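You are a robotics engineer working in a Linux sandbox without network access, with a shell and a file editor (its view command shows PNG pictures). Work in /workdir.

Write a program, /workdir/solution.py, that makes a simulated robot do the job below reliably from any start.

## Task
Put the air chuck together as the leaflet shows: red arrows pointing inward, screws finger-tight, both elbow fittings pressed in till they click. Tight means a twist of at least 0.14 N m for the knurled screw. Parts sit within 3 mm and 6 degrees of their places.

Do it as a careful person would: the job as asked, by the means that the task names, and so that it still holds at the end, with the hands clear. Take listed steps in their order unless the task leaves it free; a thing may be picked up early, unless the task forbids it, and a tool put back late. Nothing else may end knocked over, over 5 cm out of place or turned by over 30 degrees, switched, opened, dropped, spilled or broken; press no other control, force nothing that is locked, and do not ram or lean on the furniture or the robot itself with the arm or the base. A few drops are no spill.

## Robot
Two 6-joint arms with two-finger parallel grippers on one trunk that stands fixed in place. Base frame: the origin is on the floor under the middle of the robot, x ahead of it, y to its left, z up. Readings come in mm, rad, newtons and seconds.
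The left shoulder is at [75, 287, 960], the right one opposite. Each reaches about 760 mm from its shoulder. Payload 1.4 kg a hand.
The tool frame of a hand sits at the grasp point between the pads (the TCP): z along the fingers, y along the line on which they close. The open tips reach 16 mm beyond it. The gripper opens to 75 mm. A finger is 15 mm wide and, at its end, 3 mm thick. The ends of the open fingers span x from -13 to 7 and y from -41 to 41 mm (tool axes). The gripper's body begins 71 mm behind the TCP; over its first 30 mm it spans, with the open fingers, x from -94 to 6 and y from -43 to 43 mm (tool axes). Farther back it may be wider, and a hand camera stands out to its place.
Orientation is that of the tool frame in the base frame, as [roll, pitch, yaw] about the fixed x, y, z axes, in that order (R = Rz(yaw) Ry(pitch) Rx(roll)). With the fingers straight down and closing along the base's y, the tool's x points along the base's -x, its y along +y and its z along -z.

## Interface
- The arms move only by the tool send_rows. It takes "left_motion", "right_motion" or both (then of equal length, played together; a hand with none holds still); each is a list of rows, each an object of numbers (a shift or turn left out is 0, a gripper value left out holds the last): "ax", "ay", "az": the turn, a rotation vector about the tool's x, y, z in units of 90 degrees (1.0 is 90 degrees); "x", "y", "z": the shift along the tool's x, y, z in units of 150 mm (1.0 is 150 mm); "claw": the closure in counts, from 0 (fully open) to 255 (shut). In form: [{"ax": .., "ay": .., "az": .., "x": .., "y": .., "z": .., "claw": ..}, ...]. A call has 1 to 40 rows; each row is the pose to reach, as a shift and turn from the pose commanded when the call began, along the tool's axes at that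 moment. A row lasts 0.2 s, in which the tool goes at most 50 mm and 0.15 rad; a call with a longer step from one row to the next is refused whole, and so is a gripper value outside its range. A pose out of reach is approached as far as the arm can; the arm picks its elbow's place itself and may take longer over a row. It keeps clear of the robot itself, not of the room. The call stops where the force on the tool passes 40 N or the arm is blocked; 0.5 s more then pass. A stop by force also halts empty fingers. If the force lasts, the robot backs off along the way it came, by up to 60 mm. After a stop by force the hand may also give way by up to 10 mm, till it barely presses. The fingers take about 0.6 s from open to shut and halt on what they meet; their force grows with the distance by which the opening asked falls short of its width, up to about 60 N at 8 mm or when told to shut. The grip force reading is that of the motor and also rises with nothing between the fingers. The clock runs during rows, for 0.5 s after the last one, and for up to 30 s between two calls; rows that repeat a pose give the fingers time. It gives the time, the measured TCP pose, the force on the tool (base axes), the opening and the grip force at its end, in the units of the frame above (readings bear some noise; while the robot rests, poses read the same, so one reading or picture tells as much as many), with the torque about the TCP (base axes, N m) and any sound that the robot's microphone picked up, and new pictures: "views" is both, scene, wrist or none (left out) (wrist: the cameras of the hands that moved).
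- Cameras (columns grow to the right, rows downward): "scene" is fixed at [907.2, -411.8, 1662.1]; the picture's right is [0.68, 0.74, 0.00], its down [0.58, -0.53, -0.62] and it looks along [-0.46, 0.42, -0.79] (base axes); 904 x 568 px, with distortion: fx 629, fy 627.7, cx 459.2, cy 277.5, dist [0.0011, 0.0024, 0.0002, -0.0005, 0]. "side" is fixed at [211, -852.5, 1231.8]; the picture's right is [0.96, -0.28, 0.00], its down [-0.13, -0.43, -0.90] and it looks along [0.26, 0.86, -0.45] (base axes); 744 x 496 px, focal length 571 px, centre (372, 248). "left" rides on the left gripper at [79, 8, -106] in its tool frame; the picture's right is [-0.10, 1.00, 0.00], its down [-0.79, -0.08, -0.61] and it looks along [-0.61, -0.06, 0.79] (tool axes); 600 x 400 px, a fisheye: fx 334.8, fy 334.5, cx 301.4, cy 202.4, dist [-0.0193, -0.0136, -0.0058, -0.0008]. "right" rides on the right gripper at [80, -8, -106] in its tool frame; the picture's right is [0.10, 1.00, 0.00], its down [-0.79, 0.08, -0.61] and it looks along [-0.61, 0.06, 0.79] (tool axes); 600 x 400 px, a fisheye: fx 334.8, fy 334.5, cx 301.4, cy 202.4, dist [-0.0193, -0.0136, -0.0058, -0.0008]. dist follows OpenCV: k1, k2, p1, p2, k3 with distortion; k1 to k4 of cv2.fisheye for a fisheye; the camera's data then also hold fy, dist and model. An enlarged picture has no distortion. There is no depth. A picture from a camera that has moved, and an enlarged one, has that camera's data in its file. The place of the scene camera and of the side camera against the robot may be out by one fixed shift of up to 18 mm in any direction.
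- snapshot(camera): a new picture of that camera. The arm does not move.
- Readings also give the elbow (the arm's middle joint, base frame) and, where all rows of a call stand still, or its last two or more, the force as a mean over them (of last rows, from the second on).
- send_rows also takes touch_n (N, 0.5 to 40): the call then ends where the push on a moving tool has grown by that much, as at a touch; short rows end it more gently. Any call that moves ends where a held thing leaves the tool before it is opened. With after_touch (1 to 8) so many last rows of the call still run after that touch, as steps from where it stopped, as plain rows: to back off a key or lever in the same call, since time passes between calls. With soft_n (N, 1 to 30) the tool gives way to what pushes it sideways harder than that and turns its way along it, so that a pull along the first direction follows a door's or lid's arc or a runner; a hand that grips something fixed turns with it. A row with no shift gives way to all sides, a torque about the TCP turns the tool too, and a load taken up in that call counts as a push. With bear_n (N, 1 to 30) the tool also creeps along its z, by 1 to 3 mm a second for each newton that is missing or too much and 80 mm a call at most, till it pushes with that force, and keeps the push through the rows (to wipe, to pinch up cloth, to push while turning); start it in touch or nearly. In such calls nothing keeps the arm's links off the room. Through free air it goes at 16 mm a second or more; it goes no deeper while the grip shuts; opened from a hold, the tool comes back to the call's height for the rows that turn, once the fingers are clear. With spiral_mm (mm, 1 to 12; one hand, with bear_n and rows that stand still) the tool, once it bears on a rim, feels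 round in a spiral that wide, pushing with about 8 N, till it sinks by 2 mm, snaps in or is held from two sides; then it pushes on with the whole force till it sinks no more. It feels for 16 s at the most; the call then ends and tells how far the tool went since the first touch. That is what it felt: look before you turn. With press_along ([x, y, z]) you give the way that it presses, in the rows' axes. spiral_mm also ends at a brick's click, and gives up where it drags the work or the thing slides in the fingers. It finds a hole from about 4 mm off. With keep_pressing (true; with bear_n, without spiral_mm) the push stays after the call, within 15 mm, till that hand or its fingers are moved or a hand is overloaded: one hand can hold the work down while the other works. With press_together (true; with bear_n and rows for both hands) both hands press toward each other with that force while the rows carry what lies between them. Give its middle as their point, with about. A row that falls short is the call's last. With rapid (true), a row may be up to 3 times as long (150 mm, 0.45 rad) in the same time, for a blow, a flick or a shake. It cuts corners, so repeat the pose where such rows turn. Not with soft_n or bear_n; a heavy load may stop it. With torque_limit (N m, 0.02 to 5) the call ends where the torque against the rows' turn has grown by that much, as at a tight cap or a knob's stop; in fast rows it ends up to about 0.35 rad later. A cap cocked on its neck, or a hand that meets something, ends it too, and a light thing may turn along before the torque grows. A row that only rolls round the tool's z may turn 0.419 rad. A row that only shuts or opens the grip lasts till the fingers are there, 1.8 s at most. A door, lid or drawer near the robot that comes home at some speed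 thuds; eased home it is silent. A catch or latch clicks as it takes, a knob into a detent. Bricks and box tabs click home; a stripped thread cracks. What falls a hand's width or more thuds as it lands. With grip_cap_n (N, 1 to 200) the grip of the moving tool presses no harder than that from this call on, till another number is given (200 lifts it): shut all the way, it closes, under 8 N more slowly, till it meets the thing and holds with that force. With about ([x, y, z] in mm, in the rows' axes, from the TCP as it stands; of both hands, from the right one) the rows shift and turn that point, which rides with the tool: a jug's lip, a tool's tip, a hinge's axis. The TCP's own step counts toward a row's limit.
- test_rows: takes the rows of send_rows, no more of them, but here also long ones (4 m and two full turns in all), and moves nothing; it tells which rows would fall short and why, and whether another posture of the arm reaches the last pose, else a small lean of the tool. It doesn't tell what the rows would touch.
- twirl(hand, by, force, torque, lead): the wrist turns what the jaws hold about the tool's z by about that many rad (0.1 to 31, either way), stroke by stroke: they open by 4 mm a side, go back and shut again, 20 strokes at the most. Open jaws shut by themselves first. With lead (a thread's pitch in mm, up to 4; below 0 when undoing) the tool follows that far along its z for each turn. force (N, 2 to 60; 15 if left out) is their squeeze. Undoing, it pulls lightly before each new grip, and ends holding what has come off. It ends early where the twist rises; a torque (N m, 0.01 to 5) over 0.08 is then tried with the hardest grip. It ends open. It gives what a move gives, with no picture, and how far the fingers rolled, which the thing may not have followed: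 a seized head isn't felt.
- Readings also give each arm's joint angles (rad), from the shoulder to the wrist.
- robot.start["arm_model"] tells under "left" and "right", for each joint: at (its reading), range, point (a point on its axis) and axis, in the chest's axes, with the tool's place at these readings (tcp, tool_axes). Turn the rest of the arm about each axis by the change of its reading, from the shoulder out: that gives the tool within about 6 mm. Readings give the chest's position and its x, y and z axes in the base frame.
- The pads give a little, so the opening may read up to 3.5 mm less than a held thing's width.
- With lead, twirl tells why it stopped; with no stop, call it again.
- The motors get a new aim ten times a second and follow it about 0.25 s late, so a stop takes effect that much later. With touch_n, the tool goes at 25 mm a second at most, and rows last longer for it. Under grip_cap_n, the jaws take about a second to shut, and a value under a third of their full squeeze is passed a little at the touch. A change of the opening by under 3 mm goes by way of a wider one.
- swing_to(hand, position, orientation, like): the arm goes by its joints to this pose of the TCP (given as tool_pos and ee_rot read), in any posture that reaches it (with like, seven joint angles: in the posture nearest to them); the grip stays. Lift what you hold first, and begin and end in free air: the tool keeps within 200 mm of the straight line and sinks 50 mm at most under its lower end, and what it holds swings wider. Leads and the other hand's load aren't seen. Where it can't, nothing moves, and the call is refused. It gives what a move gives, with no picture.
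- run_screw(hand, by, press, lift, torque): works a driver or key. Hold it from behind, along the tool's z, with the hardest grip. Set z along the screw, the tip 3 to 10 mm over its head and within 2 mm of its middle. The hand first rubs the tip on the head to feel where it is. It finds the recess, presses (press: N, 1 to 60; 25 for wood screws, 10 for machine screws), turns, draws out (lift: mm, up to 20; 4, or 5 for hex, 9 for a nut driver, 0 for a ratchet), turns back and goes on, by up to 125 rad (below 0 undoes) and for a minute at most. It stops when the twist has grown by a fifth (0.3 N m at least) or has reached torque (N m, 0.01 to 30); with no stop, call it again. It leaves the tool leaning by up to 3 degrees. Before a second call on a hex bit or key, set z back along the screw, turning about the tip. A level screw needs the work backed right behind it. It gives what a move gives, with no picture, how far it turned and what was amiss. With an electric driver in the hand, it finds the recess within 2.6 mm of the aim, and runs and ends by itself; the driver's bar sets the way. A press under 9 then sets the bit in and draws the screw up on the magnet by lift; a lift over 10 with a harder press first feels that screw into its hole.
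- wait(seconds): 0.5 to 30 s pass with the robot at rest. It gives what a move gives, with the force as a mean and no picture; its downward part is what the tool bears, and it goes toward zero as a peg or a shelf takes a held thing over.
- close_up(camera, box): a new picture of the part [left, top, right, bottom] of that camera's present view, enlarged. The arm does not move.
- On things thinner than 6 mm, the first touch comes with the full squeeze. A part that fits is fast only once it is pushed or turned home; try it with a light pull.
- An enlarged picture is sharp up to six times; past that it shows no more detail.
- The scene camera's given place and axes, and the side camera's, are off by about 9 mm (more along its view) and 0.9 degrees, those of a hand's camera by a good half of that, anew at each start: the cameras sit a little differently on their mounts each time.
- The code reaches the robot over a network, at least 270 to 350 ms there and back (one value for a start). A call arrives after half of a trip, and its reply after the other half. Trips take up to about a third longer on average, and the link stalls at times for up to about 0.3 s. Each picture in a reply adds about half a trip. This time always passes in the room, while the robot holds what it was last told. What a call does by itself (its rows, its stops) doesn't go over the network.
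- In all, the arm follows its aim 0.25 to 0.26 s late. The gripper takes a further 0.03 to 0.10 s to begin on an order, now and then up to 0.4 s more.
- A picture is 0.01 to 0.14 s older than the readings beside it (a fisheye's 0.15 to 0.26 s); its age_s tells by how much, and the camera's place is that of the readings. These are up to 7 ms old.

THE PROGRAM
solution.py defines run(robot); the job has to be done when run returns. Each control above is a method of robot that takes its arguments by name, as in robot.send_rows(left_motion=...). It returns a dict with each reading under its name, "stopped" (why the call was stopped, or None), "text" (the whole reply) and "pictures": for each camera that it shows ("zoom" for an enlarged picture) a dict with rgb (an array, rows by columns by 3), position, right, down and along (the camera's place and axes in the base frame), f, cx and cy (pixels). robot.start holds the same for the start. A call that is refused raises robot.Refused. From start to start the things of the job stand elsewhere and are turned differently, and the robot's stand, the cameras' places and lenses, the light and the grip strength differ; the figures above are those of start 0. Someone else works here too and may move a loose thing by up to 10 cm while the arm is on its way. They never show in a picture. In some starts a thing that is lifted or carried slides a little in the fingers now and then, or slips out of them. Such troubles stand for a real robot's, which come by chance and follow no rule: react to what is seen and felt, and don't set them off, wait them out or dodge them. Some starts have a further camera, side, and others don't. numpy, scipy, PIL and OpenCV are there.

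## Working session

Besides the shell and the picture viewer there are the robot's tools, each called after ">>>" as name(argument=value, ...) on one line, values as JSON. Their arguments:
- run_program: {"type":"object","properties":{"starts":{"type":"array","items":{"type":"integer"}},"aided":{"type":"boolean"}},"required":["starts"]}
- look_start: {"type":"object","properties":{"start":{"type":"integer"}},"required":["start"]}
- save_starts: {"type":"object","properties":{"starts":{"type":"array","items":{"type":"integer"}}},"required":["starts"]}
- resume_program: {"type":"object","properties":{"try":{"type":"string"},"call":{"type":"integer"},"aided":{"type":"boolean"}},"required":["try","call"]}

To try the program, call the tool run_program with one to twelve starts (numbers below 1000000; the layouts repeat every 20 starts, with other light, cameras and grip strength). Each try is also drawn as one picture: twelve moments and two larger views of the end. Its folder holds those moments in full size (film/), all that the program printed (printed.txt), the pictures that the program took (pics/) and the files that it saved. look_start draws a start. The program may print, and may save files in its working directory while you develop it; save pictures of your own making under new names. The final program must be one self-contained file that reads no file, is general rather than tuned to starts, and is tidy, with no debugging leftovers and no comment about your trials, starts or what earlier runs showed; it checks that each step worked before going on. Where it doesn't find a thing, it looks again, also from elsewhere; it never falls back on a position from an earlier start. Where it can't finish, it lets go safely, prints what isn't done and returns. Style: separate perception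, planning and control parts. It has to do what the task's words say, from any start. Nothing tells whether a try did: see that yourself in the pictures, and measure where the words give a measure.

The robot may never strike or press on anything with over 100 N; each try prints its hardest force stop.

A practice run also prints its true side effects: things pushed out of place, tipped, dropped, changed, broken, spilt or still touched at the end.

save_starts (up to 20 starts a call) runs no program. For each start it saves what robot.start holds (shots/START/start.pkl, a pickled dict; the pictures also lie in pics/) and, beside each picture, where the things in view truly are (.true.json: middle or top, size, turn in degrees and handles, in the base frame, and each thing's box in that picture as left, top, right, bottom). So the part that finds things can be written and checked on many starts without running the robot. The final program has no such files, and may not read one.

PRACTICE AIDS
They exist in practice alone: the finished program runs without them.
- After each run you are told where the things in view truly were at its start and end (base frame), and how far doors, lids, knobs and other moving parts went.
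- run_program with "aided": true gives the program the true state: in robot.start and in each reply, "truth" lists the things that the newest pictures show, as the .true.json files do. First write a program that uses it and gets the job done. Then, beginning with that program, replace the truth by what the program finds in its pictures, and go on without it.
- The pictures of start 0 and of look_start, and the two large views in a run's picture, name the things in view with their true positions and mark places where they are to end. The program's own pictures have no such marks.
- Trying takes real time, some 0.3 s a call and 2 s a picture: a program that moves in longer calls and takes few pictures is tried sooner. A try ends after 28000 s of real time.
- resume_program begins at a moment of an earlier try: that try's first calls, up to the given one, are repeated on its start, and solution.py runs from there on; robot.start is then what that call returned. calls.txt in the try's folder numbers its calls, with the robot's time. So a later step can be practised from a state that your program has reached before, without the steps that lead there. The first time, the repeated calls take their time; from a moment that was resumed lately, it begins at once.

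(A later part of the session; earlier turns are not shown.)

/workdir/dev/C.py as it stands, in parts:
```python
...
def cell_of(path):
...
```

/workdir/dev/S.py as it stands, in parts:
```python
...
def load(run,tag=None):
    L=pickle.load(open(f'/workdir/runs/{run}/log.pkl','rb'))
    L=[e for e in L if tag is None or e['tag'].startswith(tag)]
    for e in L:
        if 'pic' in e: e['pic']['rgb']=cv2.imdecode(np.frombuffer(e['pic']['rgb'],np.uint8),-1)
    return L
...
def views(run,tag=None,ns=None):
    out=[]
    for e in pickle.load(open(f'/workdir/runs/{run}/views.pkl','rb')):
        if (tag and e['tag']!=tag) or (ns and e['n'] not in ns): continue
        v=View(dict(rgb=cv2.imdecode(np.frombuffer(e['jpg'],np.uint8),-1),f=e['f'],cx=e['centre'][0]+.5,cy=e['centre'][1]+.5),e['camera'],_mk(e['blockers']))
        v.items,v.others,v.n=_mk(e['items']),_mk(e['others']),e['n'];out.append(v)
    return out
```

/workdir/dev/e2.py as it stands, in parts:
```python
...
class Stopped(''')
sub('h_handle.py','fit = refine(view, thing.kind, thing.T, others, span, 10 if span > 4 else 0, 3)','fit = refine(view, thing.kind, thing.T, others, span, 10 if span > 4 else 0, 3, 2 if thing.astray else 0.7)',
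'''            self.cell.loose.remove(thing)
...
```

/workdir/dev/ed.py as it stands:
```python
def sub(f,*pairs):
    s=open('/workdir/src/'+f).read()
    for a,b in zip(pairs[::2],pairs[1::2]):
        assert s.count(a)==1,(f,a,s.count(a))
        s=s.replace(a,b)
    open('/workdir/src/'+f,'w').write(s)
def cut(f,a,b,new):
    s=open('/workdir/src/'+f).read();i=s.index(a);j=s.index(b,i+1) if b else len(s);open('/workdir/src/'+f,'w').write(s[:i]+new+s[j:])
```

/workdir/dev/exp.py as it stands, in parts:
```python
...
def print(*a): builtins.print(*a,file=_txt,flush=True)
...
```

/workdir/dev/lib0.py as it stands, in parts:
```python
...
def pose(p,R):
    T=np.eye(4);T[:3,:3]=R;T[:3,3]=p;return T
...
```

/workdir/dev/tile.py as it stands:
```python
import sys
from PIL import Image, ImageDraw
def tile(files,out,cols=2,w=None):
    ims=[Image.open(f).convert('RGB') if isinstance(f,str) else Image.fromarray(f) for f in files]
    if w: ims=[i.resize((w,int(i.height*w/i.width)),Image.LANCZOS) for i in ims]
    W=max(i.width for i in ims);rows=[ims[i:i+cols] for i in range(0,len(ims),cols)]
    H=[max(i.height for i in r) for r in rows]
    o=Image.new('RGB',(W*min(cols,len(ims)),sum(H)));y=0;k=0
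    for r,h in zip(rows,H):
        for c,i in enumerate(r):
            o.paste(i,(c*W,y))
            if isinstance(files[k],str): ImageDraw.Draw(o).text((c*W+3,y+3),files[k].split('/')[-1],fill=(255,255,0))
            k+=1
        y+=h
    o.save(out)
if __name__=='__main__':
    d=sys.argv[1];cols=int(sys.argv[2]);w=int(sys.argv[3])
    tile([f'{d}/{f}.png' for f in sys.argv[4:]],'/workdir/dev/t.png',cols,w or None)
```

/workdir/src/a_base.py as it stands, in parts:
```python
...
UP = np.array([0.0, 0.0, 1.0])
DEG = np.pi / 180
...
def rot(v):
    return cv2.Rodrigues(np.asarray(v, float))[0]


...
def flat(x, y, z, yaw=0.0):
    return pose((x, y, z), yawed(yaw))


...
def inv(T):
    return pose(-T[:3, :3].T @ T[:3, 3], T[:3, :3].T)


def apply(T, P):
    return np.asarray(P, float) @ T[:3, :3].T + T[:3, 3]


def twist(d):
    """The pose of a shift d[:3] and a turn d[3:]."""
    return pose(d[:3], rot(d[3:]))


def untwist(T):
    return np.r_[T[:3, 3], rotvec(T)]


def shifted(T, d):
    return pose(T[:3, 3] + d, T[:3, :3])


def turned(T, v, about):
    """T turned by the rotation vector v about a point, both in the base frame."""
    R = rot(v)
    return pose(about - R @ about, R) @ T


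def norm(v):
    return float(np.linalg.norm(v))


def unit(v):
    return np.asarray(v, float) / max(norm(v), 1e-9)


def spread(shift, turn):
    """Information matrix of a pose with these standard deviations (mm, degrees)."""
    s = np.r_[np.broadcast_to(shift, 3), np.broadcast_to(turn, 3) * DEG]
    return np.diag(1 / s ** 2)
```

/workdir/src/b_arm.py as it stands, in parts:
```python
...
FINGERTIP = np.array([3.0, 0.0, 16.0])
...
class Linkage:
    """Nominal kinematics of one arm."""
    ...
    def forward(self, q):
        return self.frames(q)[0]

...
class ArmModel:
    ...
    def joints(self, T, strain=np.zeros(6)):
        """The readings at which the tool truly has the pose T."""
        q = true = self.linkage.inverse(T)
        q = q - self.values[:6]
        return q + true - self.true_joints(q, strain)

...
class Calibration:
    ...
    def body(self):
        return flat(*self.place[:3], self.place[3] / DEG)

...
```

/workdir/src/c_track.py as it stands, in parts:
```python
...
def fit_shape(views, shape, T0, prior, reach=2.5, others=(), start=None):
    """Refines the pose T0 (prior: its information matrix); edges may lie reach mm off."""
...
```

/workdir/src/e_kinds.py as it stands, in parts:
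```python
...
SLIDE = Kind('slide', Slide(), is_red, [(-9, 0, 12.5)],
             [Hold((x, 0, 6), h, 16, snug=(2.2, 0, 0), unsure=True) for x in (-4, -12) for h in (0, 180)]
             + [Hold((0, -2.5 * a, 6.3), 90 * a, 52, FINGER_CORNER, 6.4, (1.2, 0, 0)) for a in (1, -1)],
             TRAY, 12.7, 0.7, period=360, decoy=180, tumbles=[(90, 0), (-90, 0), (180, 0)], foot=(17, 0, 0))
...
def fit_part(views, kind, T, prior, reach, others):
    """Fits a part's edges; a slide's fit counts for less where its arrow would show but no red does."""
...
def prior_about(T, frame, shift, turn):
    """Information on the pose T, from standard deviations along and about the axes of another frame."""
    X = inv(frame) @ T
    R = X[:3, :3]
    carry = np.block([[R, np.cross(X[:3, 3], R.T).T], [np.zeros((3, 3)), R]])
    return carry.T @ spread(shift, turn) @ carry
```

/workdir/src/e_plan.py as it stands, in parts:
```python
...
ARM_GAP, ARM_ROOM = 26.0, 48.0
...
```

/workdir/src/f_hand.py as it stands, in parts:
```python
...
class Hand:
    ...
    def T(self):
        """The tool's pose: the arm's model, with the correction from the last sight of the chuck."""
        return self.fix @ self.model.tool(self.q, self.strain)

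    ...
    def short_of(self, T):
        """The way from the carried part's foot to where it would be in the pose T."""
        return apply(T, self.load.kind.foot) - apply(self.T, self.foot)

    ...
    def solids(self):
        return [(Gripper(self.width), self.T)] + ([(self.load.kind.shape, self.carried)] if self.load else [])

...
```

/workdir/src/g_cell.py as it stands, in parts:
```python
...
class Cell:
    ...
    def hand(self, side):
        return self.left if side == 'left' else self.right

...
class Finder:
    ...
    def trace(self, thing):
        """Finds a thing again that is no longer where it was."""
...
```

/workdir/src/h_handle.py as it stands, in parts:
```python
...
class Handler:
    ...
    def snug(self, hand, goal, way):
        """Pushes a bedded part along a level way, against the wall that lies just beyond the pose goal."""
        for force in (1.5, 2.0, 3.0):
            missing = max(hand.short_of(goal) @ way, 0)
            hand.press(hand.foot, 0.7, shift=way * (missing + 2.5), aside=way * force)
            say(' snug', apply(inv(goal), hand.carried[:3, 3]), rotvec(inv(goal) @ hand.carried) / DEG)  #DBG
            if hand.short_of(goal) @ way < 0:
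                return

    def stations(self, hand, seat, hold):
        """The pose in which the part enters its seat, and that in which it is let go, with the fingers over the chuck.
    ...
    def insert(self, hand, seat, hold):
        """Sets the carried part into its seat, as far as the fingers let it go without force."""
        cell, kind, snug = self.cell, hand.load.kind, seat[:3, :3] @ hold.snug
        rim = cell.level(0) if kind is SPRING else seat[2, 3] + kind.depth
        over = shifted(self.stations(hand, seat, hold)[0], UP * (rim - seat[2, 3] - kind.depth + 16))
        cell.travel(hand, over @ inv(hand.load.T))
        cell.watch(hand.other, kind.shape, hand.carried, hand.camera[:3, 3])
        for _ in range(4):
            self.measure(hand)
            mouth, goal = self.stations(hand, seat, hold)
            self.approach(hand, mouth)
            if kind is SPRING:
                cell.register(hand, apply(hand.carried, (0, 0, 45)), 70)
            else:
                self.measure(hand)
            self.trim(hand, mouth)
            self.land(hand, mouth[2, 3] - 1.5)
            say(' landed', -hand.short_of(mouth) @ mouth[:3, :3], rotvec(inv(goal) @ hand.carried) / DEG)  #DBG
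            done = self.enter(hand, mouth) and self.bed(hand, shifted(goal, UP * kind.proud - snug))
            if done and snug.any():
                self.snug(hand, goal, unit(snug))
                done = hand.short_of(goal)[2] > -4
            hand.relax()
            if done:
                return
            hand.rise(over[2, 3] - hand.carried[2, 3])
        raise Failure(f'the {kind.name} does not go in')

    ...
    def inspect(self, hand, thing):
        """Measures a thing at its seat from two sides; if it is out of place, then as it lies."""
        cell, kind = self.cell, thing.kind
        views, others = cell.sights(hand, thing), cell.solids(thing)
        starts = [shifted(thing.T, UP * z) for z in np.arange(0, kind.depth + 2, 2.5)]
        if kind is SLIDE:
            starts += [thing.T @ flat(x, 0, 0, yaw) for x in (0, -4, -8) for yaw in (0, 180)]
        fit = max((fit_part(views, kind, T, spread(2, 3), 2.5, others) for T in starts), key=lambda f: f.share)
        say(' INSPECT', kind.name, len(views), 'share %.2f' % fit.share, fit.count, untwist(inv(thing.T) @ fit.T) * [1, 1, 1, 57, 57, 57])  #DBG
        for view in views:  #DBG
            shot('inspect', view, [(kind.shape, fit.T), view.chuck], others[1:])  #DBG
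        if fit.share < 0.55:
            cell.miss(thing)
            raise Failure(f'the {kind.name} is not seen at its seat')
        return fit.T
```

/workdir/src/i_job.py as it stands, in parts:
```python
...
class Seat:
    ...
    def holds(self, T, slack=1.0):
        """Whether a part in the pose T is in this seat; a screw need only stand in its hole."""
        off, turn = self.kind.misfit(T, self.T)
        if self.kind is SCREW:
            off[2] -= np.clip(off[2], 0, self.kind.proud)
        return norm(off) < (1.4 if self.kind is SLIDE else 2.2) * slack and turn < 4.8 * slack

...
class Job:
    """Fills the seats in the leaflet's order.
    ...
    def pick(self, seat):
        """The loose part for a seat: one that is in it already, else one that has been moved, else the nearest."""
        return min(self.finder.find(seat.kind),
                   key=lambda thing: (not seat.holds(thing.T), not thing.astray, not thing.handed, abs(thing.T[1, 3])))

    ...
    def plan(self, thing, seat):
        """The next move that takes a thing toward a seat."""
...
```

View /workdir/dev/t.png

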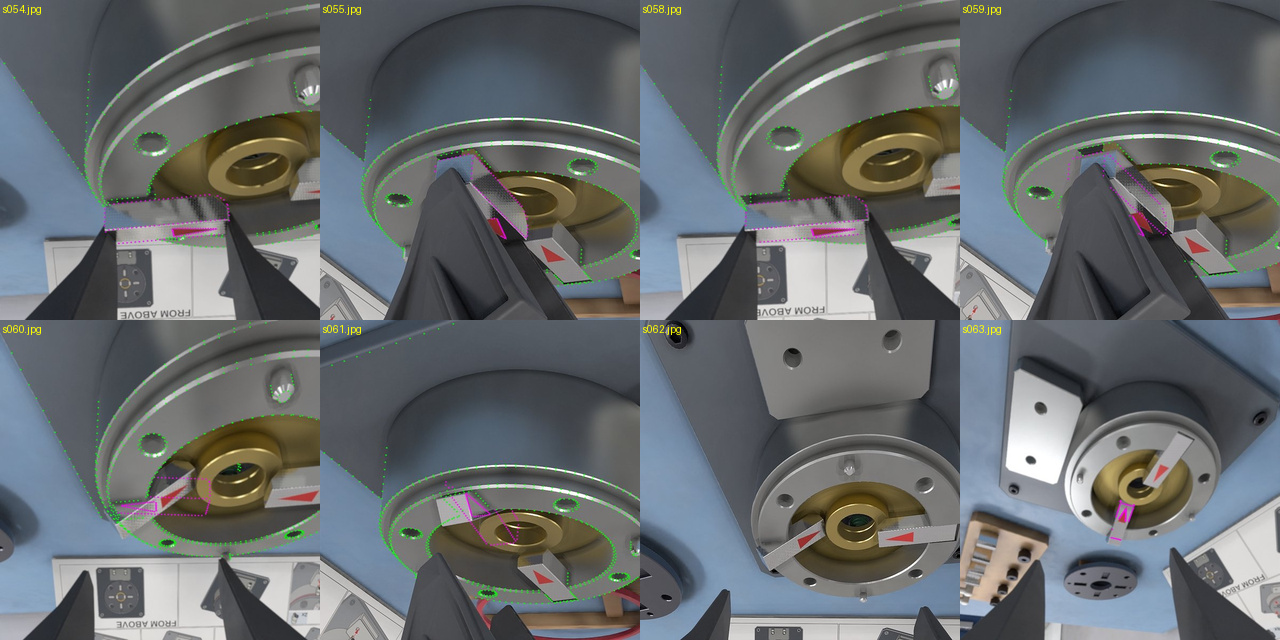

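```bash
cd /workdir; cat src/e_plan.py; grep -n "class Slide" -A32 src/d_shapes.py; grep -n "rough" src/d_shapes.py
```

```text
# ======================================================================================
# Planning: grips, clearances, view points and paths
# ======================================================================================


# The arms keep the gap between them at the least; with less than the room, the robot may refuse to move them.
ARM_GAP, ARM_ROOM = 26.0, 48.0


def distances(points, solids, enough=30.0):
    """The distance of each point from (shape, pose) solids, up to enough."""
    least = np.full(len(points), float(enough))
    for shape, T in solids:
        P = apply(inv(T), points)
        near = np.linalg.norm(P - shape.middle, axis=1) < shape.radius + enough
        if near.any():
            least[near] = np.minimum(least[near], shape.distance(*P[near].T))
    return least


def clearance(points, solids, enough=30.0):
    return float(distances(points, solids, enough).min())


def arm_balls(model, q, width):
    """Centres and radii of balls that cover an arm from its elbow to its fingertips."""
    T, P, _ = model.linkage.frames(q + model.values[:6])
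    w = width / 2
    hand = [(0, w, 5), (0, -w, 5), (-15, w, -25), (-15, -w, -25), (-40, 30, -65), (-40, -30, -65), (-44, 0, -100),
            (-44, 0, -145), (85, 0, -112), (35, 0, -118)]
    centres = np.vstack([apply(T, hand), P[4], np.linspace(P[3], P[2], 5)])
    return centres, np.array([14, 14, 28, 28, 48, 48, 62, 50, 32, 25, 50, 50, 45, 45, 45, 50])


def balls_gap(a, b):
    return float(np.min(np.linalg.norm(a[0][:, None] - b[0], axis=2) - a[1][:, None] - b[1]))


def grip_pose(hold, tilt):
    """The tool's pose in the part's frame."""
    R = tool_turn(hold.heading, tilt)
    return pose(hold.point - R @ hold.tip, R)


class Grip:
    """One arm's way to hold a kind of part; T is the tool's pose in the part's frame."""

    def __init__(self, side, model, hold, tilt, hull):
        self.side, self.model, self.hold, self.tilt, self.hull = side, model, hold, tilt, hull
        self.T = grip_pose(hold, tilt)
        self.cost = 0.7 + 0.4 * np.sin(tilt * DEG) ** 2 + hold.unsure

    def resembles(self, other, within=8):
        return self.side == other.side and self.hold is other.hold and abs(self.tilt - other.tilt) <= within


def all_grips(models, holds, tilts):
    hulls = {(side, hold.width): Gripper(hold.width + 3.2).hull(model.mount)
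             for side, model in models.items() for hold in holds}
    return [Grip(side, model, hold, tilt, hulls[side, hold.width])
            for side, model in models.items() for hold in holds for tilt in tilts]


class Place:
    """Where a part lies or is to go, what stands round it, and how high the hand has to rise from there."""

    def __init__(self, kind, T, solids, rise, seat=False):
        self.poses = np.array([T @ turn for turn in kind.likenesses()])
        self.solids, self.rise, self.seat = solids, rise, seat

    def tool(self, grip, T):
        """The tool's pose here; where the fingers are meant to end on the chuck, a little above that."""
        return shifted(T @ grip.T, UP * (grip.hold.short + 4) * (self.seat and grip.hold.short > 0))

    def gap(self, tool, hull):
        return min(clearance(apply(shifted(tool, UP * z), hull), self.solids, 7) for z in (0, 10, 22))

    def stance(self, grip):
        """The best of the part's like poses for a grip, after how awkward it is."""
        down = self.poses[:, 2, :3] @ grip.T[:3, :3]
        reachable, best = [], (np.inf, None)
        for T in self.poses[(np.abs(down[:, 1]) < 0.45) & (down[:, 2] < -0.5)]:
            tool = self.tool(grip, T)
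            room = grip.model.room(tool)
            room = min(room, grip.model.room(shifted(tool, UP * self.rise * 0.7)) + 0.09) if room > 0.02 else room
            if room > 0.02:
                across = T[1, 3] * grip.model.linkage.sign < -110
                awkward = 0.1 * abs(tool[0, 1]) + abs(tool[2, 1]) + across
                reachable.append((0.7 - 0.7 * np.tanh(room / 0.3) + awkward, T, tool))
        for strain, T, tool in sorted(reachable, key=lambda r: r[0]):
            if strain < best[0] - 0.02:
                gap = self.gap(tool, grip.hull)
                cost = strain + 2 - 2 * np.tanh(gap / 3)
                if gap > 0.3 and cost < best[0]:
                    best = (cost, T)
        return best


class Stance:
    """The pose in which a grip takes or leaves a part at a place; there each finger opens by spare mm."""

    def __init__(self, place, grip):
        self.T = place.stance(grip)[1]
        spares = np.array([1.6, 2.7, 4, 5.5, 7])
        hulls = [Gripper(grip.hold.width + 2 * spare).hull(grip.model.mount) for spare in spares]
        gaps = np.array([place.gap(place.tool(grip, self.T), hull) for hull in hulls])
        self.spare = spares[gaps >= np.minimum(gaps[0] - 0.3, spares - 1)].max()


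class Move:
    """A grip that takes a part from one place to another; last tells whether that is its seat.

    The hand arrives as if it held the part by the grip as_if. If that is another, the part leans and is left to topple.
    """

    def __init__(self, kind, grip, start, end, as_if):
        self.grip, self.start, self.end, self.last = grip, Stance(start, grip), Stance(end, as_if), end.seat
        leaning = self.end.T @ as_if.T @ inv(grip.T)
        lows = [apply(T, kind.points)[:, 2].min() for T in (self.end.T, leaning)]
        self.arrival = shifted(leaning, UP * (lows[0] - lows[1]))


def plan_route(kind, grips, start, goal, spots, most, topple=0):
    """The first Move of the easiest way from the place start to goal, with up to most stops at spots; or None.

    At a stop, the part may be let go leaning by up to topple degrees.
    """
    own = np.array([grip.cost for grip in grips])
    first, last = (np.array([place.stance(grip)[0] for grip in grips]) for place in (start, goal))
    first += own
    k = np.argmin(first + last)
    best, least = (grips[k], start, goal, grips[k]), first[k] + last[k]
    if least > 2.3 and spots and most and np.isfinite(first.min()):
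        useful = np.isfinite(np.minimum(first, last)) | (most > 1)
        table = np.array([[spot.stance(grip)[0] if use else np.inf for grip, use in zip(grips, useful)] for spot in spots])
        lean = np.array([[abs(a.tilt - b.tilt) / 20 if a.resembles(b, topple) else np.inf for a in grips] for b in grips])
        arrive, onward = np.array([np.min(costs + lean, axis=1) for costs in table]), last
        for _ in range(most):
            via = arrive + np.min(table + own + onward, axis=1, keepdims=True)
            spot, k = np.unravel_index(np.argmin(via + first), via.shape)
            if via[spot, k] + first[k] < least:
                best, least = (grips[k], start, spots[spot], grips[np.argmin(table[spot] + lean[k])]), via[spot, k] + first[k]
            onward = via.min(0)
    say('route cost %.2f' % least)  #DBG
    return Move(kind, *best) if np.isfinite(least) else None


def plan_strokes(models, hold, T, solids):
    """The arm, tilt and the two headings between which a held screw at the pose T is turned farthest."""
    best = (0, None)
    for side, model in models.items():
        hull = Gripper(hold.width + 9).hull(model.mount)
        for tilt in range(16, 53, 4):
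            run = []
            for heading in range(130, -131, -5):
                tool = pose(T[:3, 3], yawed(heading)) @ grip_pose(hold, tilt)
                easy = model.room(tool) > 0.06
                run = run + [heading] if easy and clearance(apply(tool, hull), solids, 3) > 1.5 else []
                if len(run) - tilt / 20 > best[0]:
                    best = (len(run) - tilt / 20, (side, tilt, run[0], run[-1]))
    return best[1]


def look_pose(model, target, distance, heading, elevation, above=15):
    """The tool pose whose camera sees the target that many degrees above the picture's middle."""
    R = tool_turn(heading, 52.3 + above - elevation)
    way = yawed(heading) @ [np.cos(elevation * DEG), 0, -np.sin(elevation * DEG)]
    return pose(target - distance * way - R @ model.mount[:3, 3], R)


def share_shown(eye, shape, T, solids):
    """How much of a part's near side can be seen from the eye."""
    P = shape.edges(apply(inv(T), eye))[0]
    P = apply(T, P[::1 + len(P) // 80])
    own = unhidden(eye, P, [(shape, T)])
    return unhidden(eye, P[own], solids).sum() / max(own.sum(), 1)


def plan_look(model, shape, T, solids, other_arm, other_eye, shunned, ranges):
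    """The tool pose from which most of a part shows, if given then across another camera's line of sight."""
    target, best = apply(T, shape.middle), (0, None)
    hull = Gripper(75).hull(model.mount)[::3]
    for distance in ranges:
        for heading in range(-105, 106, 15):
            for elevation in (23, 33, 43, 53, 63, 73):
                tool = look_pose(model, target, distance, heading, elevation)
                eye = (tool @ model.mount)[:3, 3]
                merit = (260 / distance) ** 0.4 * (1 + elevation / 150)
                if other_eye is not None:
                    merit *= norm(np.cross(unit(eye - target), unit(other_eye - target)))
                if merit < best[0] or model.room(tool) < 0.08 or any(norm(eye - e) < 70 for e in shunned):
                    continue
                gap = balls_gap(arm_balls(model, model.joints(tool), 75), other_arm)
                if gap > ARM_GAP and clearance(apply(tool, hull), solids) > 25:
                    merit *= np.interp(gap, [ARM_GAP, ARM_ROOM], [0.8, 1])
                    merit *= share_shown(eye, shape, T, [*solids, (Gripper(75), tool)])
                    best = max(best, (merit, tool), key=lambda b: b[0])
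    return best[1]


def plan_path(model, q0, q1, points, solids):
    """Joint angles from q0 to q1, over an arch that is nowhere higher than it takes to keep points clear."""
    def gap(q):
        return clearance(apply(model.tool(q), points), solids)

    def at_height(q, z):
        T = model.tool(q)
        return model.reach(shifted(T, UP * (z - T[2, 3])))

    A, B = model.tool(q0), model.tool(q1)
    n = int(max(norm(A[:3, 3] - B[:3, 3]) / 20, np.abs(q1 - q0).max() / 0.1)) + 2
    ends, steps, line = [min(gap(q) - 1, 15) for q in (q0, q1)], np.arange(n), np.linspace(q0, q1, n)
    wanted = np.minimum(np.minimum(ends[0] + 4 * steps, ends[1] + 4 * steps[::-1]), 15)
    heights = np.linspace(A[2, 3], B[2, 3], n)
    for k in steps:
        while heights[k] < min(A[2, 3], B[2, 3]) + 140 and gap(at_height(line[k], heights[k])) < wanted[k]:
            heights[k] += 7
    heights = np.minimum(np.maximum.accumulate(heights), np.maximum.accumulate(heights[::-1])[::-1])
    heights = np.max(heights - 12 * np.maximum(np.abs(steps - steps[:, None]) - 1, 0), axis=1)
    up = [at_height(q0, z) for z in np.arange(A[2, 3], heights[0] - 1, 8)]
    down = [at_height(q1, z) for z in np.arange(B[2, 3], heights[-1] - 1, 8)][::-1]
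    return np.array([q0, *up[1:], *map(at_height, line, heights), *down[:-1], q1])
219:class Slide(Shape):
220-    """Origin: the middle of its underside; the arrow points along -x."""
221-
222-    def __init__(self):
223-        super().__init__((0, 0, 6), 28)
224-        self.outline(rectangle(-26, 26, -8, 8, 12))
225-        self.outline(rectangle(-21, 26, -8, 8, 0))
226-        self.outline([(-21.7, 0, 12.5), (-2.1, 4.9, 12.5), (-2.1, -4.9, 12.5)], 1.2)
227-        self.line((-26, -8, 4.2), (-26, 8, 4.2), 7)
228-        for y in (8, -8):
229-            self.line((26, y, 0), (26, y, 12), 5)
230-            self.line((-26, y, 4.2), (-26, y, 12), 4)
231-            self.line((-21, y, 0), (-26, y, 4.2), 3)
232-
233-    def distance(self, x, y, z):
234-        return np.maximum(brick(oblong(x, y, 26, 8), z, 0, 12), (-21 - x) * 0.643 - z * 0.766)
235-
236-
237-class Ring(Shape):
238-    """Origin: the middle of its underside."""
239-
240-    cue = staticmethod(redness)
241-    rough = 0.3
242-
243-    def __init__(self):
244-        super().__init__((0, 0, 3), 77)
245-        for r in (76.1, 70.9):
246-            for z in (0.5, 5.5):
247-                self.circle(r, z, n=120)
248-
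249-    def edges(self, eye):
250-        P, D, W = super().edges(eye)
251-        way, out = eye - P, P[:, :2] * np.sign(np.hypot(P[:, 0], P[:, 1]) - 74)[:, None]
53:    """Edges that show in a picture, true to within rough mm, and the solid that hides what lies behind it."""
56:    rough = 0.12
186:    rough = 0.5
241:    rough = 0.3
```

```bash
cd /workdir; cat > dev/m6.py <<'E'
import re,sys,glob
num=lambda s:[float(x) for x in re.findall(r'-?\d+\.?\d*(?:e-?\d+)?',s)]
kind=sys.argv[1]
for r in sorted(sum((glob.glob(f'runs/{a}_start*') for a in sys.argv[2:]),[])):
    cur=None
    for l in open(r+'/log.txt'):
        b=l.split(']',1)[-1]
        if 'PLAN' in b:
            w=b.split();cur=dict(h=w[2][0]+w[5],m=[],sw=[],bed=[],sn=[],land=[]) if w[1]==kind and w[3]=='True' else None
        if not cur: continue
        if 'measure share' in b: n=num(b);cur['m'].append('%.2f(%.1f,%.1f)'%(n[0],n[3],n[4]))
        if 'landed' in b: cur['sw'].append('L%.1f'%num(b)[2])
        if 'swayed' in b: cur['sw'].append('%.1f'%num(b)[2])
        if 'bedded' in b: cur['sw'].append('b%.1f'%num(b)[2])
        if ' snug' in b: n=num(b);cur['sw'].append('S(%.1f,%.1f,%.1f)'%tuple(n[:3]))
        if 'INSPECT' in b:
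            n=num(b);print(r[-3:],cur['h'],*cur['m'][1::2],'|',*cur['sw'],'=> %.2f'%n[1],'%.1f %.1f %.1f r%.1f %.1f'%tuple(n[3:8]));cur=None
E
python dev/m6.py slide 034 | cut -c1-230
```

```text
500 l32 0.83(0.2,0.1) | L-0.6 -1.9 -3.8 b0.7 S(0.5,-0.2,0.8) => 0.94 -1.1 -0.2 -0.0 r-0.4 -0.2
500 r36 0.80(0.1,-0.0) 0.81(0.0,-0.1) | L3.9 0.5 0.5 0.6 0.8 L4.4 -2.3 b1.9 b1.8 b0.8 S(0.0,0.9,1.9) => 0.94 -0.4 0.0 -0.1 r0.7 -1.1
501 l36 0.83(0.1,0.1) | L1.4 -4.4 b0.6 S(1.5,-0.9,0.4) => 0.95 0.4 -0.3 -0.1 r-0.1 -1.0
501 r36 0.80(-0.4,0.1) | L0.5 -1.0 -5.8 b-3.8 S(-1.5,0.2,-5.3) S(-1.1,0.2,-5.5) S(-0.6,0.3,-5.3) => 0.96 -4.9 -0.4 -0.1 r0.8 -0.8
502 l44 0.73(0.2,0.0) | L-0.2 -4.9 b-0.2 S(0.5,-0.1,-0.6) => 0.96 -0.7 -0.5 -0.1 r-0.1 -1.0
502 l36 0.77(0.0,0.1) 0.70(2.7,-1.1) | L6.1 L-2.7 -2.5 b2.1 b1.6 b1.2 S(9.2,2.7,2.7) => 0.01 1.6 -0.2 -0.3 r5.2 1.0
503 l40 0.75(-0.1,-0.1) | L-0.1 -4.3 b-0.3 S(1.3,-1.1,-0.6) => 0.94 0.4 -0.2 -0.1 r-0.3 -1.0
503 r36 0.77(0.5,-0.1) 0.80(-0.1,-0.2) | L0.1 -0.9 -0.9 -0.8 -1.0 L0.7 -0.9 -5.9 b-0.6 S(1.2,-0.3,-0.5) => 0.95 -0.2 0.6 -0.1 r1.3 -1.1
504 l32 0.84(0.0,0.1) | L-2.4 -5.5 b0.2 S(0.5,-0.4,0.0) => 0.93 -0.4 0.1 -0.1 r-0.6 -1.1
504 r36 0.81(-0.9,0.3) | L-1.6 -5.5 b0.2 S(0.8,0.7,0.1) => 0.95 -0.7 0.2 -0.1 r0.8 -1.0
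505 l32 0.85(0.3,0.1) | L-1.6 -4.0 b-0.4 S(0.7,0.3,-0.4) => 0.93 -2.2 0.1 -0.1 r-0.5 -1.1
505 l36 0.78(0.3,0.1) | L0.9 -9.3 b-4.5 S(0.6,0.7,-2.7) => 0.96 -6.0 0.3 -0.2 r1.1 -0.4
506 l36 0.85(-0.0,-0.1) | L-0.8 -5.2 b-3.9 S(-1.6,-1.9,-5.5) S(-1.3,-1.9,-5.7) S(-0.9,-2.1,-5.6) => 0.95 -4.1 0.2 -0.1 r-0.5 -0.9
506 r36 0.80(-0.0,0.0) | L-1.2 -6.4 b-0.1 S(1.6,2.4,-0.1) => 0.96 -1.8 0.3 -0.1 r0.6 -0.9
507 l36 0.87(-0.0,-0.0) | L0.8 -4.2 b0.2 S(1.7,-1.4,0.5) => 0.96 0.3 -0.3 -0.1 r0.2 -0.9
507 r36 0.80(-0.6,0.3) 0.79(-0.1,0.1) | L3.2 -0.5 -0.0 -0.5 -0.8 L1.2 0.2 -3.3 b-3.9 S(-1.4,1.2,-5.8) S(-1.0,1.4,-6.3) S(-0.5,1.5,-6.5) => 0.96 -4.3 -0.2 -0.1 r0.5 -0.8
508 l36 0.85(0.5,-0.3) 0.84(0.2,0.1) | L0.8 0.2 -0.1 -0.1 -0.4 L0.3 -3.5 b0.9 S(0.4,-0.3,0.6) => 0.92 -1.1 0.1 -0.1 r0.1 -1.0
508 r32 0.79(-0.3,0.2) | L4.2 -0.4 -0.3 -2.1 -6.6 b1.3 S(0.3,0.1,1.3) => 0.95 -1.3 0.3 -0.1 r1.2 -1.2
510 l36 0.82(0.4,0.1) | L-1.3 -5.7 b-0.0 S(0.2,-0.1,-0.2) => 0.92 -0.9 -0.1 -0.1 r-0.5 -1.2
510 r36 0.84(-0.2,0.1) 0.79(-0.0,-0.0) | L3.2 0.7 0.5 1.0 0.6 L3.5 0.9 -3.5 b-4.3 S(-2.6,0.8,-4.8) S(-2.3,0.6,-4.9) S(-2.2,0.3,-4.8) => 0.91 -4.0 -0.3 -0.1 r1.1 -1.1
512 l32 0.87(0.1,-0.1) | L1.2 -5.6 b-0.3 S(0.4,-0.6,-0.1) => 0.96 -0.3 0.0 -0.1 r0.2 -1.1
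512 r36 0.86(-0.1,-0.0) | L1.6 0.1 -4.1 b0.9 S(0.7,1.3,0.8) => 0.97 0.0 0.2 -0.1 r0.5 -0.7
516 l36 0.90(-0.0,0.0) | L-2.6 -5.3 b-0.2 S(-0.3,-1.2,-0.3) S(0.1,-1.3,-0.5) => 0.99 -0.9 -0.2 -0.1 r-0.4 -0.8
516 l44 0.83(-0.2,0.1) | L-3.8 -11.2 b-5.5 S(-1.9,-0.1,-4.7) S(-1.2,-0.1,-3.9) S(0.3,1.2,-4.7) => 0.99 -11.3 0.1 -0.2 r0.7 -0.5
516 r36 0.81(-0.8,0.4) | L-1.1 -3.6 b1.6 b1.2 b0.7 S(-0.2,1.0,1.7) S(0.4,1.1,1.8) => 0.97 0.2 0.5 -0.1 r1.0 -1.0
```

```bash
cd /workdir/dev; cat C.py; cat > k8.py <<'E'
from S import *
from C import *
run='034_start502'
cell=cell_of(run+'/cp_n5.pkl')
vs=views(run,ns=[58,59]);T=vs[0].items[0][1]
T0=T@inv(twist(np.array([0.14,2.66,-1.08,0.09,0.97,1.6])/[1,1,1,57,57,57]))
tool=vs[0].blockers[0][1]
prior=prior_about(T0,tool@pose(FINGERTIP),[2,.5,2],[1,3,1])
for reach in (0.8,1.2,1.8,2.5,4):
    f=fit_shape(vs,SLIDE.shape,T0,prior,reach,cell.solids());print(reach,'%.2f'%f.share,untwist(inv(T0)@f.T)*[1,1,1,57,57,57])
for d in ((1.5,0,0),(-1.5,0,0),(0,0,1.5),(0,0,-1.5)):
    f=fit_shape(vs,SLIDE.shape,T0,prior,1.5,cell.solids(),shifted(T0,tool[:3,:3]@d));print(d,'%.2f'%f.share,untwist(inv(T0)@f.T)*[1,1,1,57,57,57])
vs=views(run,ns=[60,61]);seat=cell.body@flat(0,0,0,-90)@flat(41.3,0,-12.7)
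for x in (-2,2,6,10):
  for lean in (14,21,28,35,42):
    S_=seat@turned(flat(x,0,0),np.array([0,-lean*DEG,0]),np.array([8.6,0,0]))
    f=fit_part(vs,SLIDE,S_,spread(2,3),2.5,cell.solids());print(x,lean,'%.2f'%f.share,untwist(inv(seat)@f.T)*[1,1,1,57,57,57])
tr=pickle.load(open(f'/workdir/runs/{run}/trace.pkl','rb'))
print([ (e['side'][0],round(float(e['q'][2]),2)) for e in tr if e['load']=='slide'])
E
timeout 300 python k8.py
```

```text
from S import *
def checkpoint(*a): pass
def _un(t):
    if not t: return None
    o=Thing([k for k in KINDS if k.name==t[0]][0],None);vars(o).update(t[1]);return o
def cell_of(path):
    s=pickle.load(open('/workdir/runs/'+path,'rb'));cell=Cell.__new__(Cell);vars(cell).update(s['cell']);hs=[]
    for side,d in zip(('left','right'),s['hands']):
        h=Hand.__new__(Hand);h.side=side;h.model=ArmModel(side,d['mount']);h.model.values=d['values'];h.linkage=h.model.linkage
        for k,v in d.items():
            if k not in('mount','values','load'): setattr(h,k,v)
        h.load=_un(d['load']);hs.append(h)
    cell.left,cell.right=cell.hands=tuple(hs);hs[0].other,hs[1].other=hs[1],hs[0]
    cell.missing=[];cell.loose=[_un(t) for t in s['loose']];cell.fitted=[_un(t) for t in s['fitted']];return cell
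0.8 0.62 [ 0.11  1.   -0.35  0.11 -0.05 -0.2 ]
1.2 0.66 [ 0.43  2.31 -0.76  0.86 -0.49 -0.84]
1.8 0.68 [ 0.41  2.45 -0.86  0.7  -0.2  -0.28]
2.5 0.52 [-0.1  -3.72  1.68 -0.39 -0.4   1.47]
4 0.60 [ 0.7  -4.63  1.8  -0.58  0.17 -0.11]
(1.5, 0, 0) 0.59 [ 1.18 -4.62  1.78 -0.62  0.36  0.12]
(-1.5, 0, 0) 0.67 [ 0.41  2.45 -0.86  0.69 -0.18 -0.25]
(0, 0, 1.5) 0.68 [ 0.41  2.46 -0.87  0.67 -0.14 -0.21]
(0, 0, -1.5) 0.68 [ 0.41  2.44 -0.85  0.72 -0.21 -0.31]
-2 14 -0.09 [ -1.5    1.69  -4.94  -2.58 -13.17   3.45]
-2 21 0.25 [ -1.25  -0.83  -5.78  -4.87 -26.05  -1.68]
-2 28 0.41 [  0.29  -3.12  -3.91  -0.91 -32.14   5.1 ]
-2 35 0.42 [  0.68  -0.9   -5.07   1.55 -34.77   1.8 ]
-2 42 0.26 [  0.91  -0.74  -8.58  -4.01 -42.13  -2.15]
2 14 -0.07 [  1.95  -0.89  -3.08  -3.07 -12.44   1.99]
2 21 0.31 [  4.03  -1.78  -2.15  -5.44 -27.25   7.92]
2 28 0.61 [  4.45  -2.66  -1.22  -0.54 -32.37   4.78]
2 35 0.64 [  5.63  -0.84  -1.65   1.21 -34.68   1.87]
2 42 0.49 [  5.1    0.16  -3.75  -0.42 -38.22  -1.11]
6 14 0.14 [  7.47   0.26  -2.22   0.22 -12.89   2.82]
6 21 0.52 [  8.99  -1.47  -0.77  -6.61 -25.77   2.17]
6 28 0.92 [ 10.23  -0.61   1.52   0.72 -34.36   2.13]
6 35 0.62 [  5.71  -0.83  -1.57   1.26 -34.61   1.88]
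6 42 0.62 [  5.72  -0.8   -1.62   1.19 -34.76   1.66]
10 14 0.15 [  8.94  -0.09  -1.49  -0.15 -13.23   0.49]
10 21 0.49 [  8.76  -1.28  -0.28  -3.42 -25.35   3.41]
10 28 0.91 [ 10.24  -0.61   1.53   0.73 -34.36   2.13]
10 35 0.91 [ 10.24  -0.6    1.53   0.82 -34.36   2.15]
10 42 0.92 [ 10.26  -0.57   1.52   0.8  -34.44   2.05]
[('l', 1.77), ('l', 1.46), ('l', 1.44), ('l', 1.6), ('l', 0.57), ('l', 0.6), ('l', 0.59), ('l', 0.59), ('l', 0.61), ('l', 0.58), ('l', 0.6)]
```

```bash
cd /workdir; cat > dev/m7.py <<'E'
import pickle,glob,sys,numpy as np
sys.path.insert(0,'dev')
from S import *
res={}
for r in sorted(glob.glob('runs/028_*')+glob.glob('runs/030_*')+glob.glob('runs/034_*')):
    try: tr=pickle.load(open(r+'/trace.pkl','rb'))
    except Exception as e: print(r,e);continue
    seen={}
    for e in tr:
        if not e['load'] or e['pace']>0.21: continue
        p=apply(Linkage(e['side']).forward(e['q']),FINGERTIP)-[565,0,0]
        if norm(p[:2])<125 and p[2]>790:
            k=(e['load'],e['side'][0],int(np.sign(round(p[0]/45))),int(np.sign(round(p[1]/45))))
            seen[k]=min(seen.get(k,9),e['q'][2])
    for k,v in seen.items(): res.setdefault(k,[]).append((round(float(v),2),r[-3:]))
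for k in sorted(res):
    v=sorted(res[k])
    if v[0][0]<0.75: print(k,len(v),'median',v[len(v)//2][0],*['%.2f/%s'%a for a in v[:7]])
E
python dev/m7.py; python dev/m6.py slide 028 030 | awk '{k=$1; c[k]++; if (c[k]>1) print}' | cut -c1-200
```

```text
('block', 'r', 0, 1) 33 median 0.76 0.58/186 0.58/512 0.59/501 0.59/510 0.62/152 0.63/189 0.63/504
('slide', 'l', 0, -1) 9 median 0.63 0.57/185 0.58/153 0.59/182 0.59/502 0.63/505 0.72/196 0.75/157
('slide', 'l', 0, 1) 35 median 1.17 0.74/186 0.88/160 0.97/153 1.02/196 1.03/516 1.04/157 1.05/508
('slide', 'r', 0, -1) 29 median 1.2 0.73/155 0.84/184 0.88/183 0.91/154 1.09/198 1.11/510 1.13/507
('slide', 'r', 0, 1) 2 median 0.78 0.72/196 0.78/158
150 r36 0.83(-0.3,0.1) | L-0.5 -4.8 b1.2 S(1.0,1.3,0.9) => 0.94 0.4 0.2 -0.2 r0.7 -0.8
151 r32 0.85(-0.1,0.1) | L-0.6 -4.5 b0.4 S(1.7,1.9,0.4) => 0.98 0.3 0.1 -0.1 r0.3 -0.8
152 r36 0.84(0.1,-0.0) | L-0.7 -5.4 b0.6 S(0.2,0.9,0.5) => 0.98 -0.3 -0.1 -0.1 r0.3 -0.8
153 l40 0.80(-0.2,0.1) 0.78(-0.2,0.0) | L1.3 0.2 0.6 0.1 L-0.3 -7.3 b-4.1 S(-2.3,-1.1,-3.5) S(-1.1,-0.7,-3.2) S(2.4,1.2,-2.4) => 1.00 -4.3 0.2 -0.1 r0.7 -0.7
153 l48 0.86(0.1,-0.0) | L-3.2 -11.8 b0.5 S(1.0,-0.2,0.7) => 0.97 0.1 -0.0 -0.2 r0.9 -0.8
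154 r36 0.86(-0.1,-0.0) | L2.5 -0.5 -0.8 -7.0 b-5.8 S(-2.0,0.7,-6.9) S(-1.2,0.7,-7.4) S(-0.6,0.6,-7.4) => 0.95 -4.5 -0.3 -0.1 r0.7 -0.8
154 r48 0.81(0.0,-0.2) 0.71(0.0,0.1) 0.85(0.1,0.0) | L1.4 -1.2 -1.0 -1.0 L0.8 0.4 0.2 -1.5 L0.0 -11.6 b-0.1 S(-0.8,0.7,0.1) S(2.0,0.8,-0.3) => 0.96 0.6 0.2 -0.1 r0.7 -0.4
155 r36 0.81(-0.3,0.1) | L0.4 -8.9 b-4.5 S(-1.0,0.6,-4.9) S(-0.2,0.9,-5.2) S(0.7,0.8,-5.4) => 0.94 -4.3 -0.1 -0.1 r0.5 -0.8
155 r44 0.80(-0.1,-0.1) 0.84(0.0,0.1) | L-0.7 -1.1 -0.9 -0.8 L1.4 0.1 -0.3 -11.2 b0.8 S(0.3,0.7,1.1) => 0.98 -0.1 0.2 -0.1 r0.2 -0.7
157 l40 0.81(-0.5,0.2) | L1.4 -11.2 b-5.1 S(-1.6,-0.7,-4.4) S(-0.9,-1.1,-4.0) S(0.2,-1.6,-3.2) => 0.95 -6.4 -0.1 -0.2 r1.0 -0.5
157 r36 0.81(-0.2,0.0) | L0.6 -7.1 b-0.3 S(1.1,-0.5,-0.6) => 0.94 0.5 0.1 -0.1 r0.7 -0.8
158 r48 0.83(-0.1,-0.0) | L1.6 0.2 0.1 -12.1 b0.3 S(1.8,0.4,0.5) => 1.00 0.6 0.1 -0.1 r-0.6 -0.3
158 r32 0.89(-0.2,0.1) | L3.0 -1.0 -5.4 b-4.0 S(-0.6,0.6,-5.8) S(0.3,0.5,-6.0) => 0.95 -3.8 0.4 -0.1 r0.4 -0.9
158 r44 0.85(-0.1,0.0) | L2.3 0.4 -7.7 b1.0 S(-0.3,0.5,1.1) S(2.1,0.6,0.8) => 0.96 0.5 -0.2 -0.1 r-0.2 -0.8
159 r40 0.86(-0.5,0.2) | L0.1 -3.8 b0.8 S(-0.2,1.0,0.9) S(0.4,1.0,0.6) => 0.96 0.6 0.2 -0.2 r0.7 -0.8
160 l44 0.82(-0.0,-0.1) | L-4.3 -12.1 b-0.1 S(-0.2,-0.2,-0.2) S(1.9,-0.2,-0.5) => 0.96 0.6 -0.1 -0.2 r-0.4 -0.2
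160 r36 0.88(-0.2,0.1) | L-2.7 -5.0 b0.6 S(0.5,0.9,0.3) => 0.98 0.6 0.1 -0.1 r0.4 -0.8
161 r36 0.85(-0.2,0.0) 0.86(-0.1,0.1) | L-0.3 -0.9 -1.2 -1.1 L-0.1 -4.3 b0.2 S(1.8,1.5,0.5) => 0.94 -0.8 0.3 -0.1 r0.7 -1.0
182 l36 0.82(0.4,-0.2) | L4.7 -9.8 b-4.7 S(14.1,3.1,13.2) => -0.02 2.5 -0.8 0.9 r4.2 -0.6
183 r36 0.88(-0.1,0.0) | L0.6 -5.5 b0.1 S(0.1,0.7,0.0) => 0.95 -1.9 -0.2 -0.1 r0.5 -0.8
183 r44 0.87(0.0,-0.0) | L4.9 0.3 -3.2 b-0.0 S(1.6,0.9,0.9) => 0.98 0.7 0.3 -0.1 r0.4 -0.8
184 l40 0.86(-0.1,-0.0) | L-4.5 -5.9 b0.2 S(1.2,-0.0,0.6) => 1.01 -2.5 0.2 -0.2 r1.0 -0.7
184 r44 0.83(-0.1,-0.1) 0.79(-0.0,-0.0) | L5.7 0.6 0.3 0.8 L2.9 -6.7 b1.2 S(0.5,0.6,1.1) => 0.96 0.6 0.1 -0.0 r0.0 -0.7
185 l36 0.84(-0.1,0.1) | L2.5 -9.5 b-3.4 S(3.2,1.1,4.1) => 1.02 -1.0 0.2 -0.1 r0.6 -0.8
186 l48 0.72(0.0,0.1) | L-1.9 -8.9 b0.2 S(0.0,-0.1,0.0) => 0.96 0.2 -0.1 -0.1 r0.0 -0.8
186 r36 0.86(-0.3,0.1) 0.84(0.0,-0.0) | L0.0 -0.6 -0.8 -0.6 L2.9 -4.3 b1.2 S(0.7,1.1,1.1) => 0.96 -0.1 0.1 -0.1 r0.5 -0.8
187 r36 0.86(-0.2,0.0) 0.86(-0.2,-0.0) | L-0.1 -0.7 -0.6 -0.7 L-1.1 -4.2 b0.6 S(0.6,1.1,0.5) => 0.97 0.2 0.1 -0.1 r0.5 -0.8
188 r36 0.84(-0.1,0.1) 0.84(-0.2,0.0) | L1.0 0.2 0.1 0.1 L0.6 0.4 -1.7 -4.0 b1.1 S(0.2,0.3,0.9) => 0.96 -0.2 0.4 -0.0 r0.6 -0.7
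189 r36 0.80(-0.2,0.1) | L3.9 -4.3 b0.4 S(0.8,0.5,0.2) => 0.94 -1.0 -0.1 -0.1 r0.7 -0.9
189 l44 0.81(-0.1,0.0) | L0.8 -10.2 b-0.2 S(0.6,-0.9,0.1) => 0.95 0.4 0.5 -0.1 r0.4 -0.8
196 r48 | => 0.98 -3.3 0.3 -0.1 r-0.3 -0.5
196 r48 0.82(0.1,-0.0) 0.82(-0.1,-0.0) | L0.6 -0.7 -0.1 -1.3 L0.1 -0.6 -0.8 -6.8 b-0.1 S(1.3,-0.1,0.4) => 1.00 0.4 -0.3 -0.1 r-0.3 -0.5
196 l44 0.86(-0.1,0.0) 0.86(-0.0,-0.0) 0.79(-0.1,0.0) 0.84(-0.3,0.1) | L0.1 0.2 -0.4 -0.6 L1.6 -0.4 -0.2 -0.3 L0.4 -0.9 -0.3 -0.6 L1.0 -6.4 b0.8 S(1.7,-0.3,0.8) => 0.98 0.0 -0.1 -0.1 r0.5 -0.7
197 r36 0.88(-0.2,0.1) | L-0.6 -6.2 b-0.6 S(1.8,1.2,-0.3) => 0.98 0.3 -0.1 -0.1 r0.2 -0.7
198 r32 0.78(0.0,-0.1) | L-1.1 -1.7 -1.3 -6.0 b-4.5 S(-1.5,-0.1,-3.5) S(-0.8,-0.3,-0.0) S(-0.1,-0.3,-0.5) S(0.6,-0.5,-0.7) => 0.95 -0.7 0.2 -0.1 r1.2 -1.1
199 r40 0.80(-0.1,-0.1) | L-0.4 -5.1 b0.2 S(1.1,0.7,0.1) => 0.96 0.3 0.1 -0.1 r0.3 -0.8
```

```bash
cd /workdir/dev; cat > e21.py <<'E'
from ed import *
sub('e_plan.py','''                awkward = 0.1 * abs(tool[0, 1]) + abs(tool[2, 1]) + across
''','''                stretched = self.seat and norm(grip.hold.snug) > 1 and grip.model.joints(tool)[2] < PUSHING_BEND
                awkward = 0.1 * abs(tool[0, 1]) + abs(tool[2, 1]) + across + 2.5 * stretched
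''','''ARM_GAP, ARM_ROOM = 26.0, 48.0
''','''ARM_GAP, ARM_ROOM = 26.0, 48.0
# With the elbow bent less than this (rad), a level push does not go where it is aimed.
PUSHING_BEND = 1.0
''')
sub('h_handle.py','''        """Pushes a bedded part along a level way, against the wall that lies just beyond the pose goal."""
''','''        """Pushes a bedded part along a level way; returns whether it stays down and before the wall beyond the pose goal."""
''','''            if hand.short_of(goal) @ way < 0:
                return
''','''            if hand.short_of(goal) @ way < 0:
                break
        return min(hand.short_of(goal) @ way, hand.short_of(goal)[2]) > -4
''','''                self.snug(hand, goal, unit(snug))
                done = hand.short_of(goal)[2] > -4
''','''                done = self.snug(hand, goal, unit(snug))
''','''            starts += [thing.T @ flat(x, 0, 0, yaw) for x in (0, -4, -8) for yaw in (0, 180)]
''','''            starts += [thing.T @ flat(x, 0, 0, yaw) for x in (0, -4, -8) for yaw in (0, 180)]
            starts += [thing.T @ pose((x, 0, 5 - lean / 7), rot([0, -lean * DEG, 0])) for x in (6, 11) for lean in (14, 23, 32)]
''')
E
python e21.py; cat > k9.py <<'E'
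from S import *
from C import *
import io,contextlib
_N=dict(calls=0)
def job_of(cell):
    J=Job(cell)
    for st in J.stages:
        for seat in st: seat.thing=next((t for t in cell.fitted if t.kind is seat.kind and seat.holds(t.T)),None)
    return J
cell=cell_of('034_start502/cp_n5.pkl');J=job_of(cell);seat=J.stages[2][1]
vs=views('034_start502',ns=[60,61])
fs=[fit_part(vs,SLIDE,seat.T@pose((x,0,5-lean/7),rot([0,-lean*DEG,0])),spread(2,3),2.5,cell.solids()) for x in (6,11) for lean in (14,23,32)]
print([round(f.share,2) for f in fs]);th=J.pick(seat);th.T=max(fs,key=lambda f:f.share).T;th.handed=th.astray=True
try: m=J.plan(th,seat);print()
except Failure as e: print(e)
for r in sorted(glob.glob('/workdir/runs/03[04]_start*')+glob.glob('/workdir/runs/028_start15[1345]')):
    if r[-3:] in('186','187','188','183','185','182','196'): continue
    print(r[-3:],end=' ')
    for n,k in ((4,0),(5,1)):
        cell=cell_of(r.split('/')[-1]+'/cp_n%d.pkl'%n);J=job_of(cell);seat=J.stages[2][k]
        try:
            with contextlib.redirect_stdout(io.StringIO()) as o:
                th=J.pick(seat);m=J.plan(th,seat);txt=m.grip.side[0]
                if not m.last:
                    th.T,th.handed=m.end.T,True;m=J.plan(th,seat);txt+='>'+m.grip.side[0]
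            print('|',o.getvalue().split()[2],txt,m.last,m.grip.tilt,m.grip.hold.width,'%.2f'%m.grip.model.joints(shifted(m.end.T@m.grip.T,UP*10))[2],end=' ')
        except Exception as e: print('|',repr(e),end=' ')
    print()
E
timeout 550 python k9.py
```

```text
[0.07, 0.43, 0.9, -0.05, 0.37, 0.91]
route cost inf route cost 3.74 PLAN slide left False tilt 16 hd -88 -0 [-12.   0.   6.] 16 spare 4.0 7.0 up [-0.   0.6  0.8] [-0.  0.  1.] 
151 | 1.30 l True 32 52 1.16 | 2.25 l>r True 32 52 1.21 
153 | 1.39 l True 32 52 1.12 | 2.21 l>r True 36 52 1.17 
154 | 1.34 l True 36 52 1.16 | 2.29 l>r True 36 52 1.23 
155 | 1.34 l True 36 52 1.19 | 2.28 l>r True 36 52 1.25 
184 | 1.39 l True 32 52 1.08 | 2.20 l>r True 36 52 1.23 
189 | 1.29 l True 32 52 1.16 | 2.30 l>r True 36 52 1.22 
197 | 1.40 l True 32 52 1.09 | 2.17 l>r True 36 52 1.28 
198 | 1.29 l True 36 52 1.24 | 2.29 l>r True 32 52 1.16 
199 | 1.33 l True 36 52 1.25 | 2.31 l>r True 40 52 1.27 
500 | 1.29 l True 32 52 1.17 | 2.28 l>r True 36 52 1.24 
501 | 1.32 l True 36 52 1.20 | 2.29 l>r True 36 52 1.22 
502 | 1.35 l True 32 52 1.13 | 2.21 l>r True 36 52 1.26 
503 | 1.37 l True 40 52 1.23 | 2.29 l>r True 36 52 1.26 
504 | 1.39 l True 32 52 1.08 | 2.20 l>r True 36 52 1.23 
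505 | 1.37 l True 32 52 1.15 | 2.19 l>r True 36 52 1.22 
506 | 1.35 l True 36 52 1.21 | 2.26 l>r True 36 52 1.23 
507 | 1.33 l True 36 52 1.22 | 2.29 l>r True 36 52 1.19 
508 | 1.34 l True 36 52 1.18 | 2.29 l>r True 36 52 1.29 
510 | 1.31 l True 36 52 1.20 | 2.31 l>r True 36 52 1.17 
512 | 1.37 l True 32 52 1.10 | 2.24 l>r True 36 52 1.16 
516 | 1.54 l True 36 52 1.05 | 2.18 l>r True 36 52 1.28 
```

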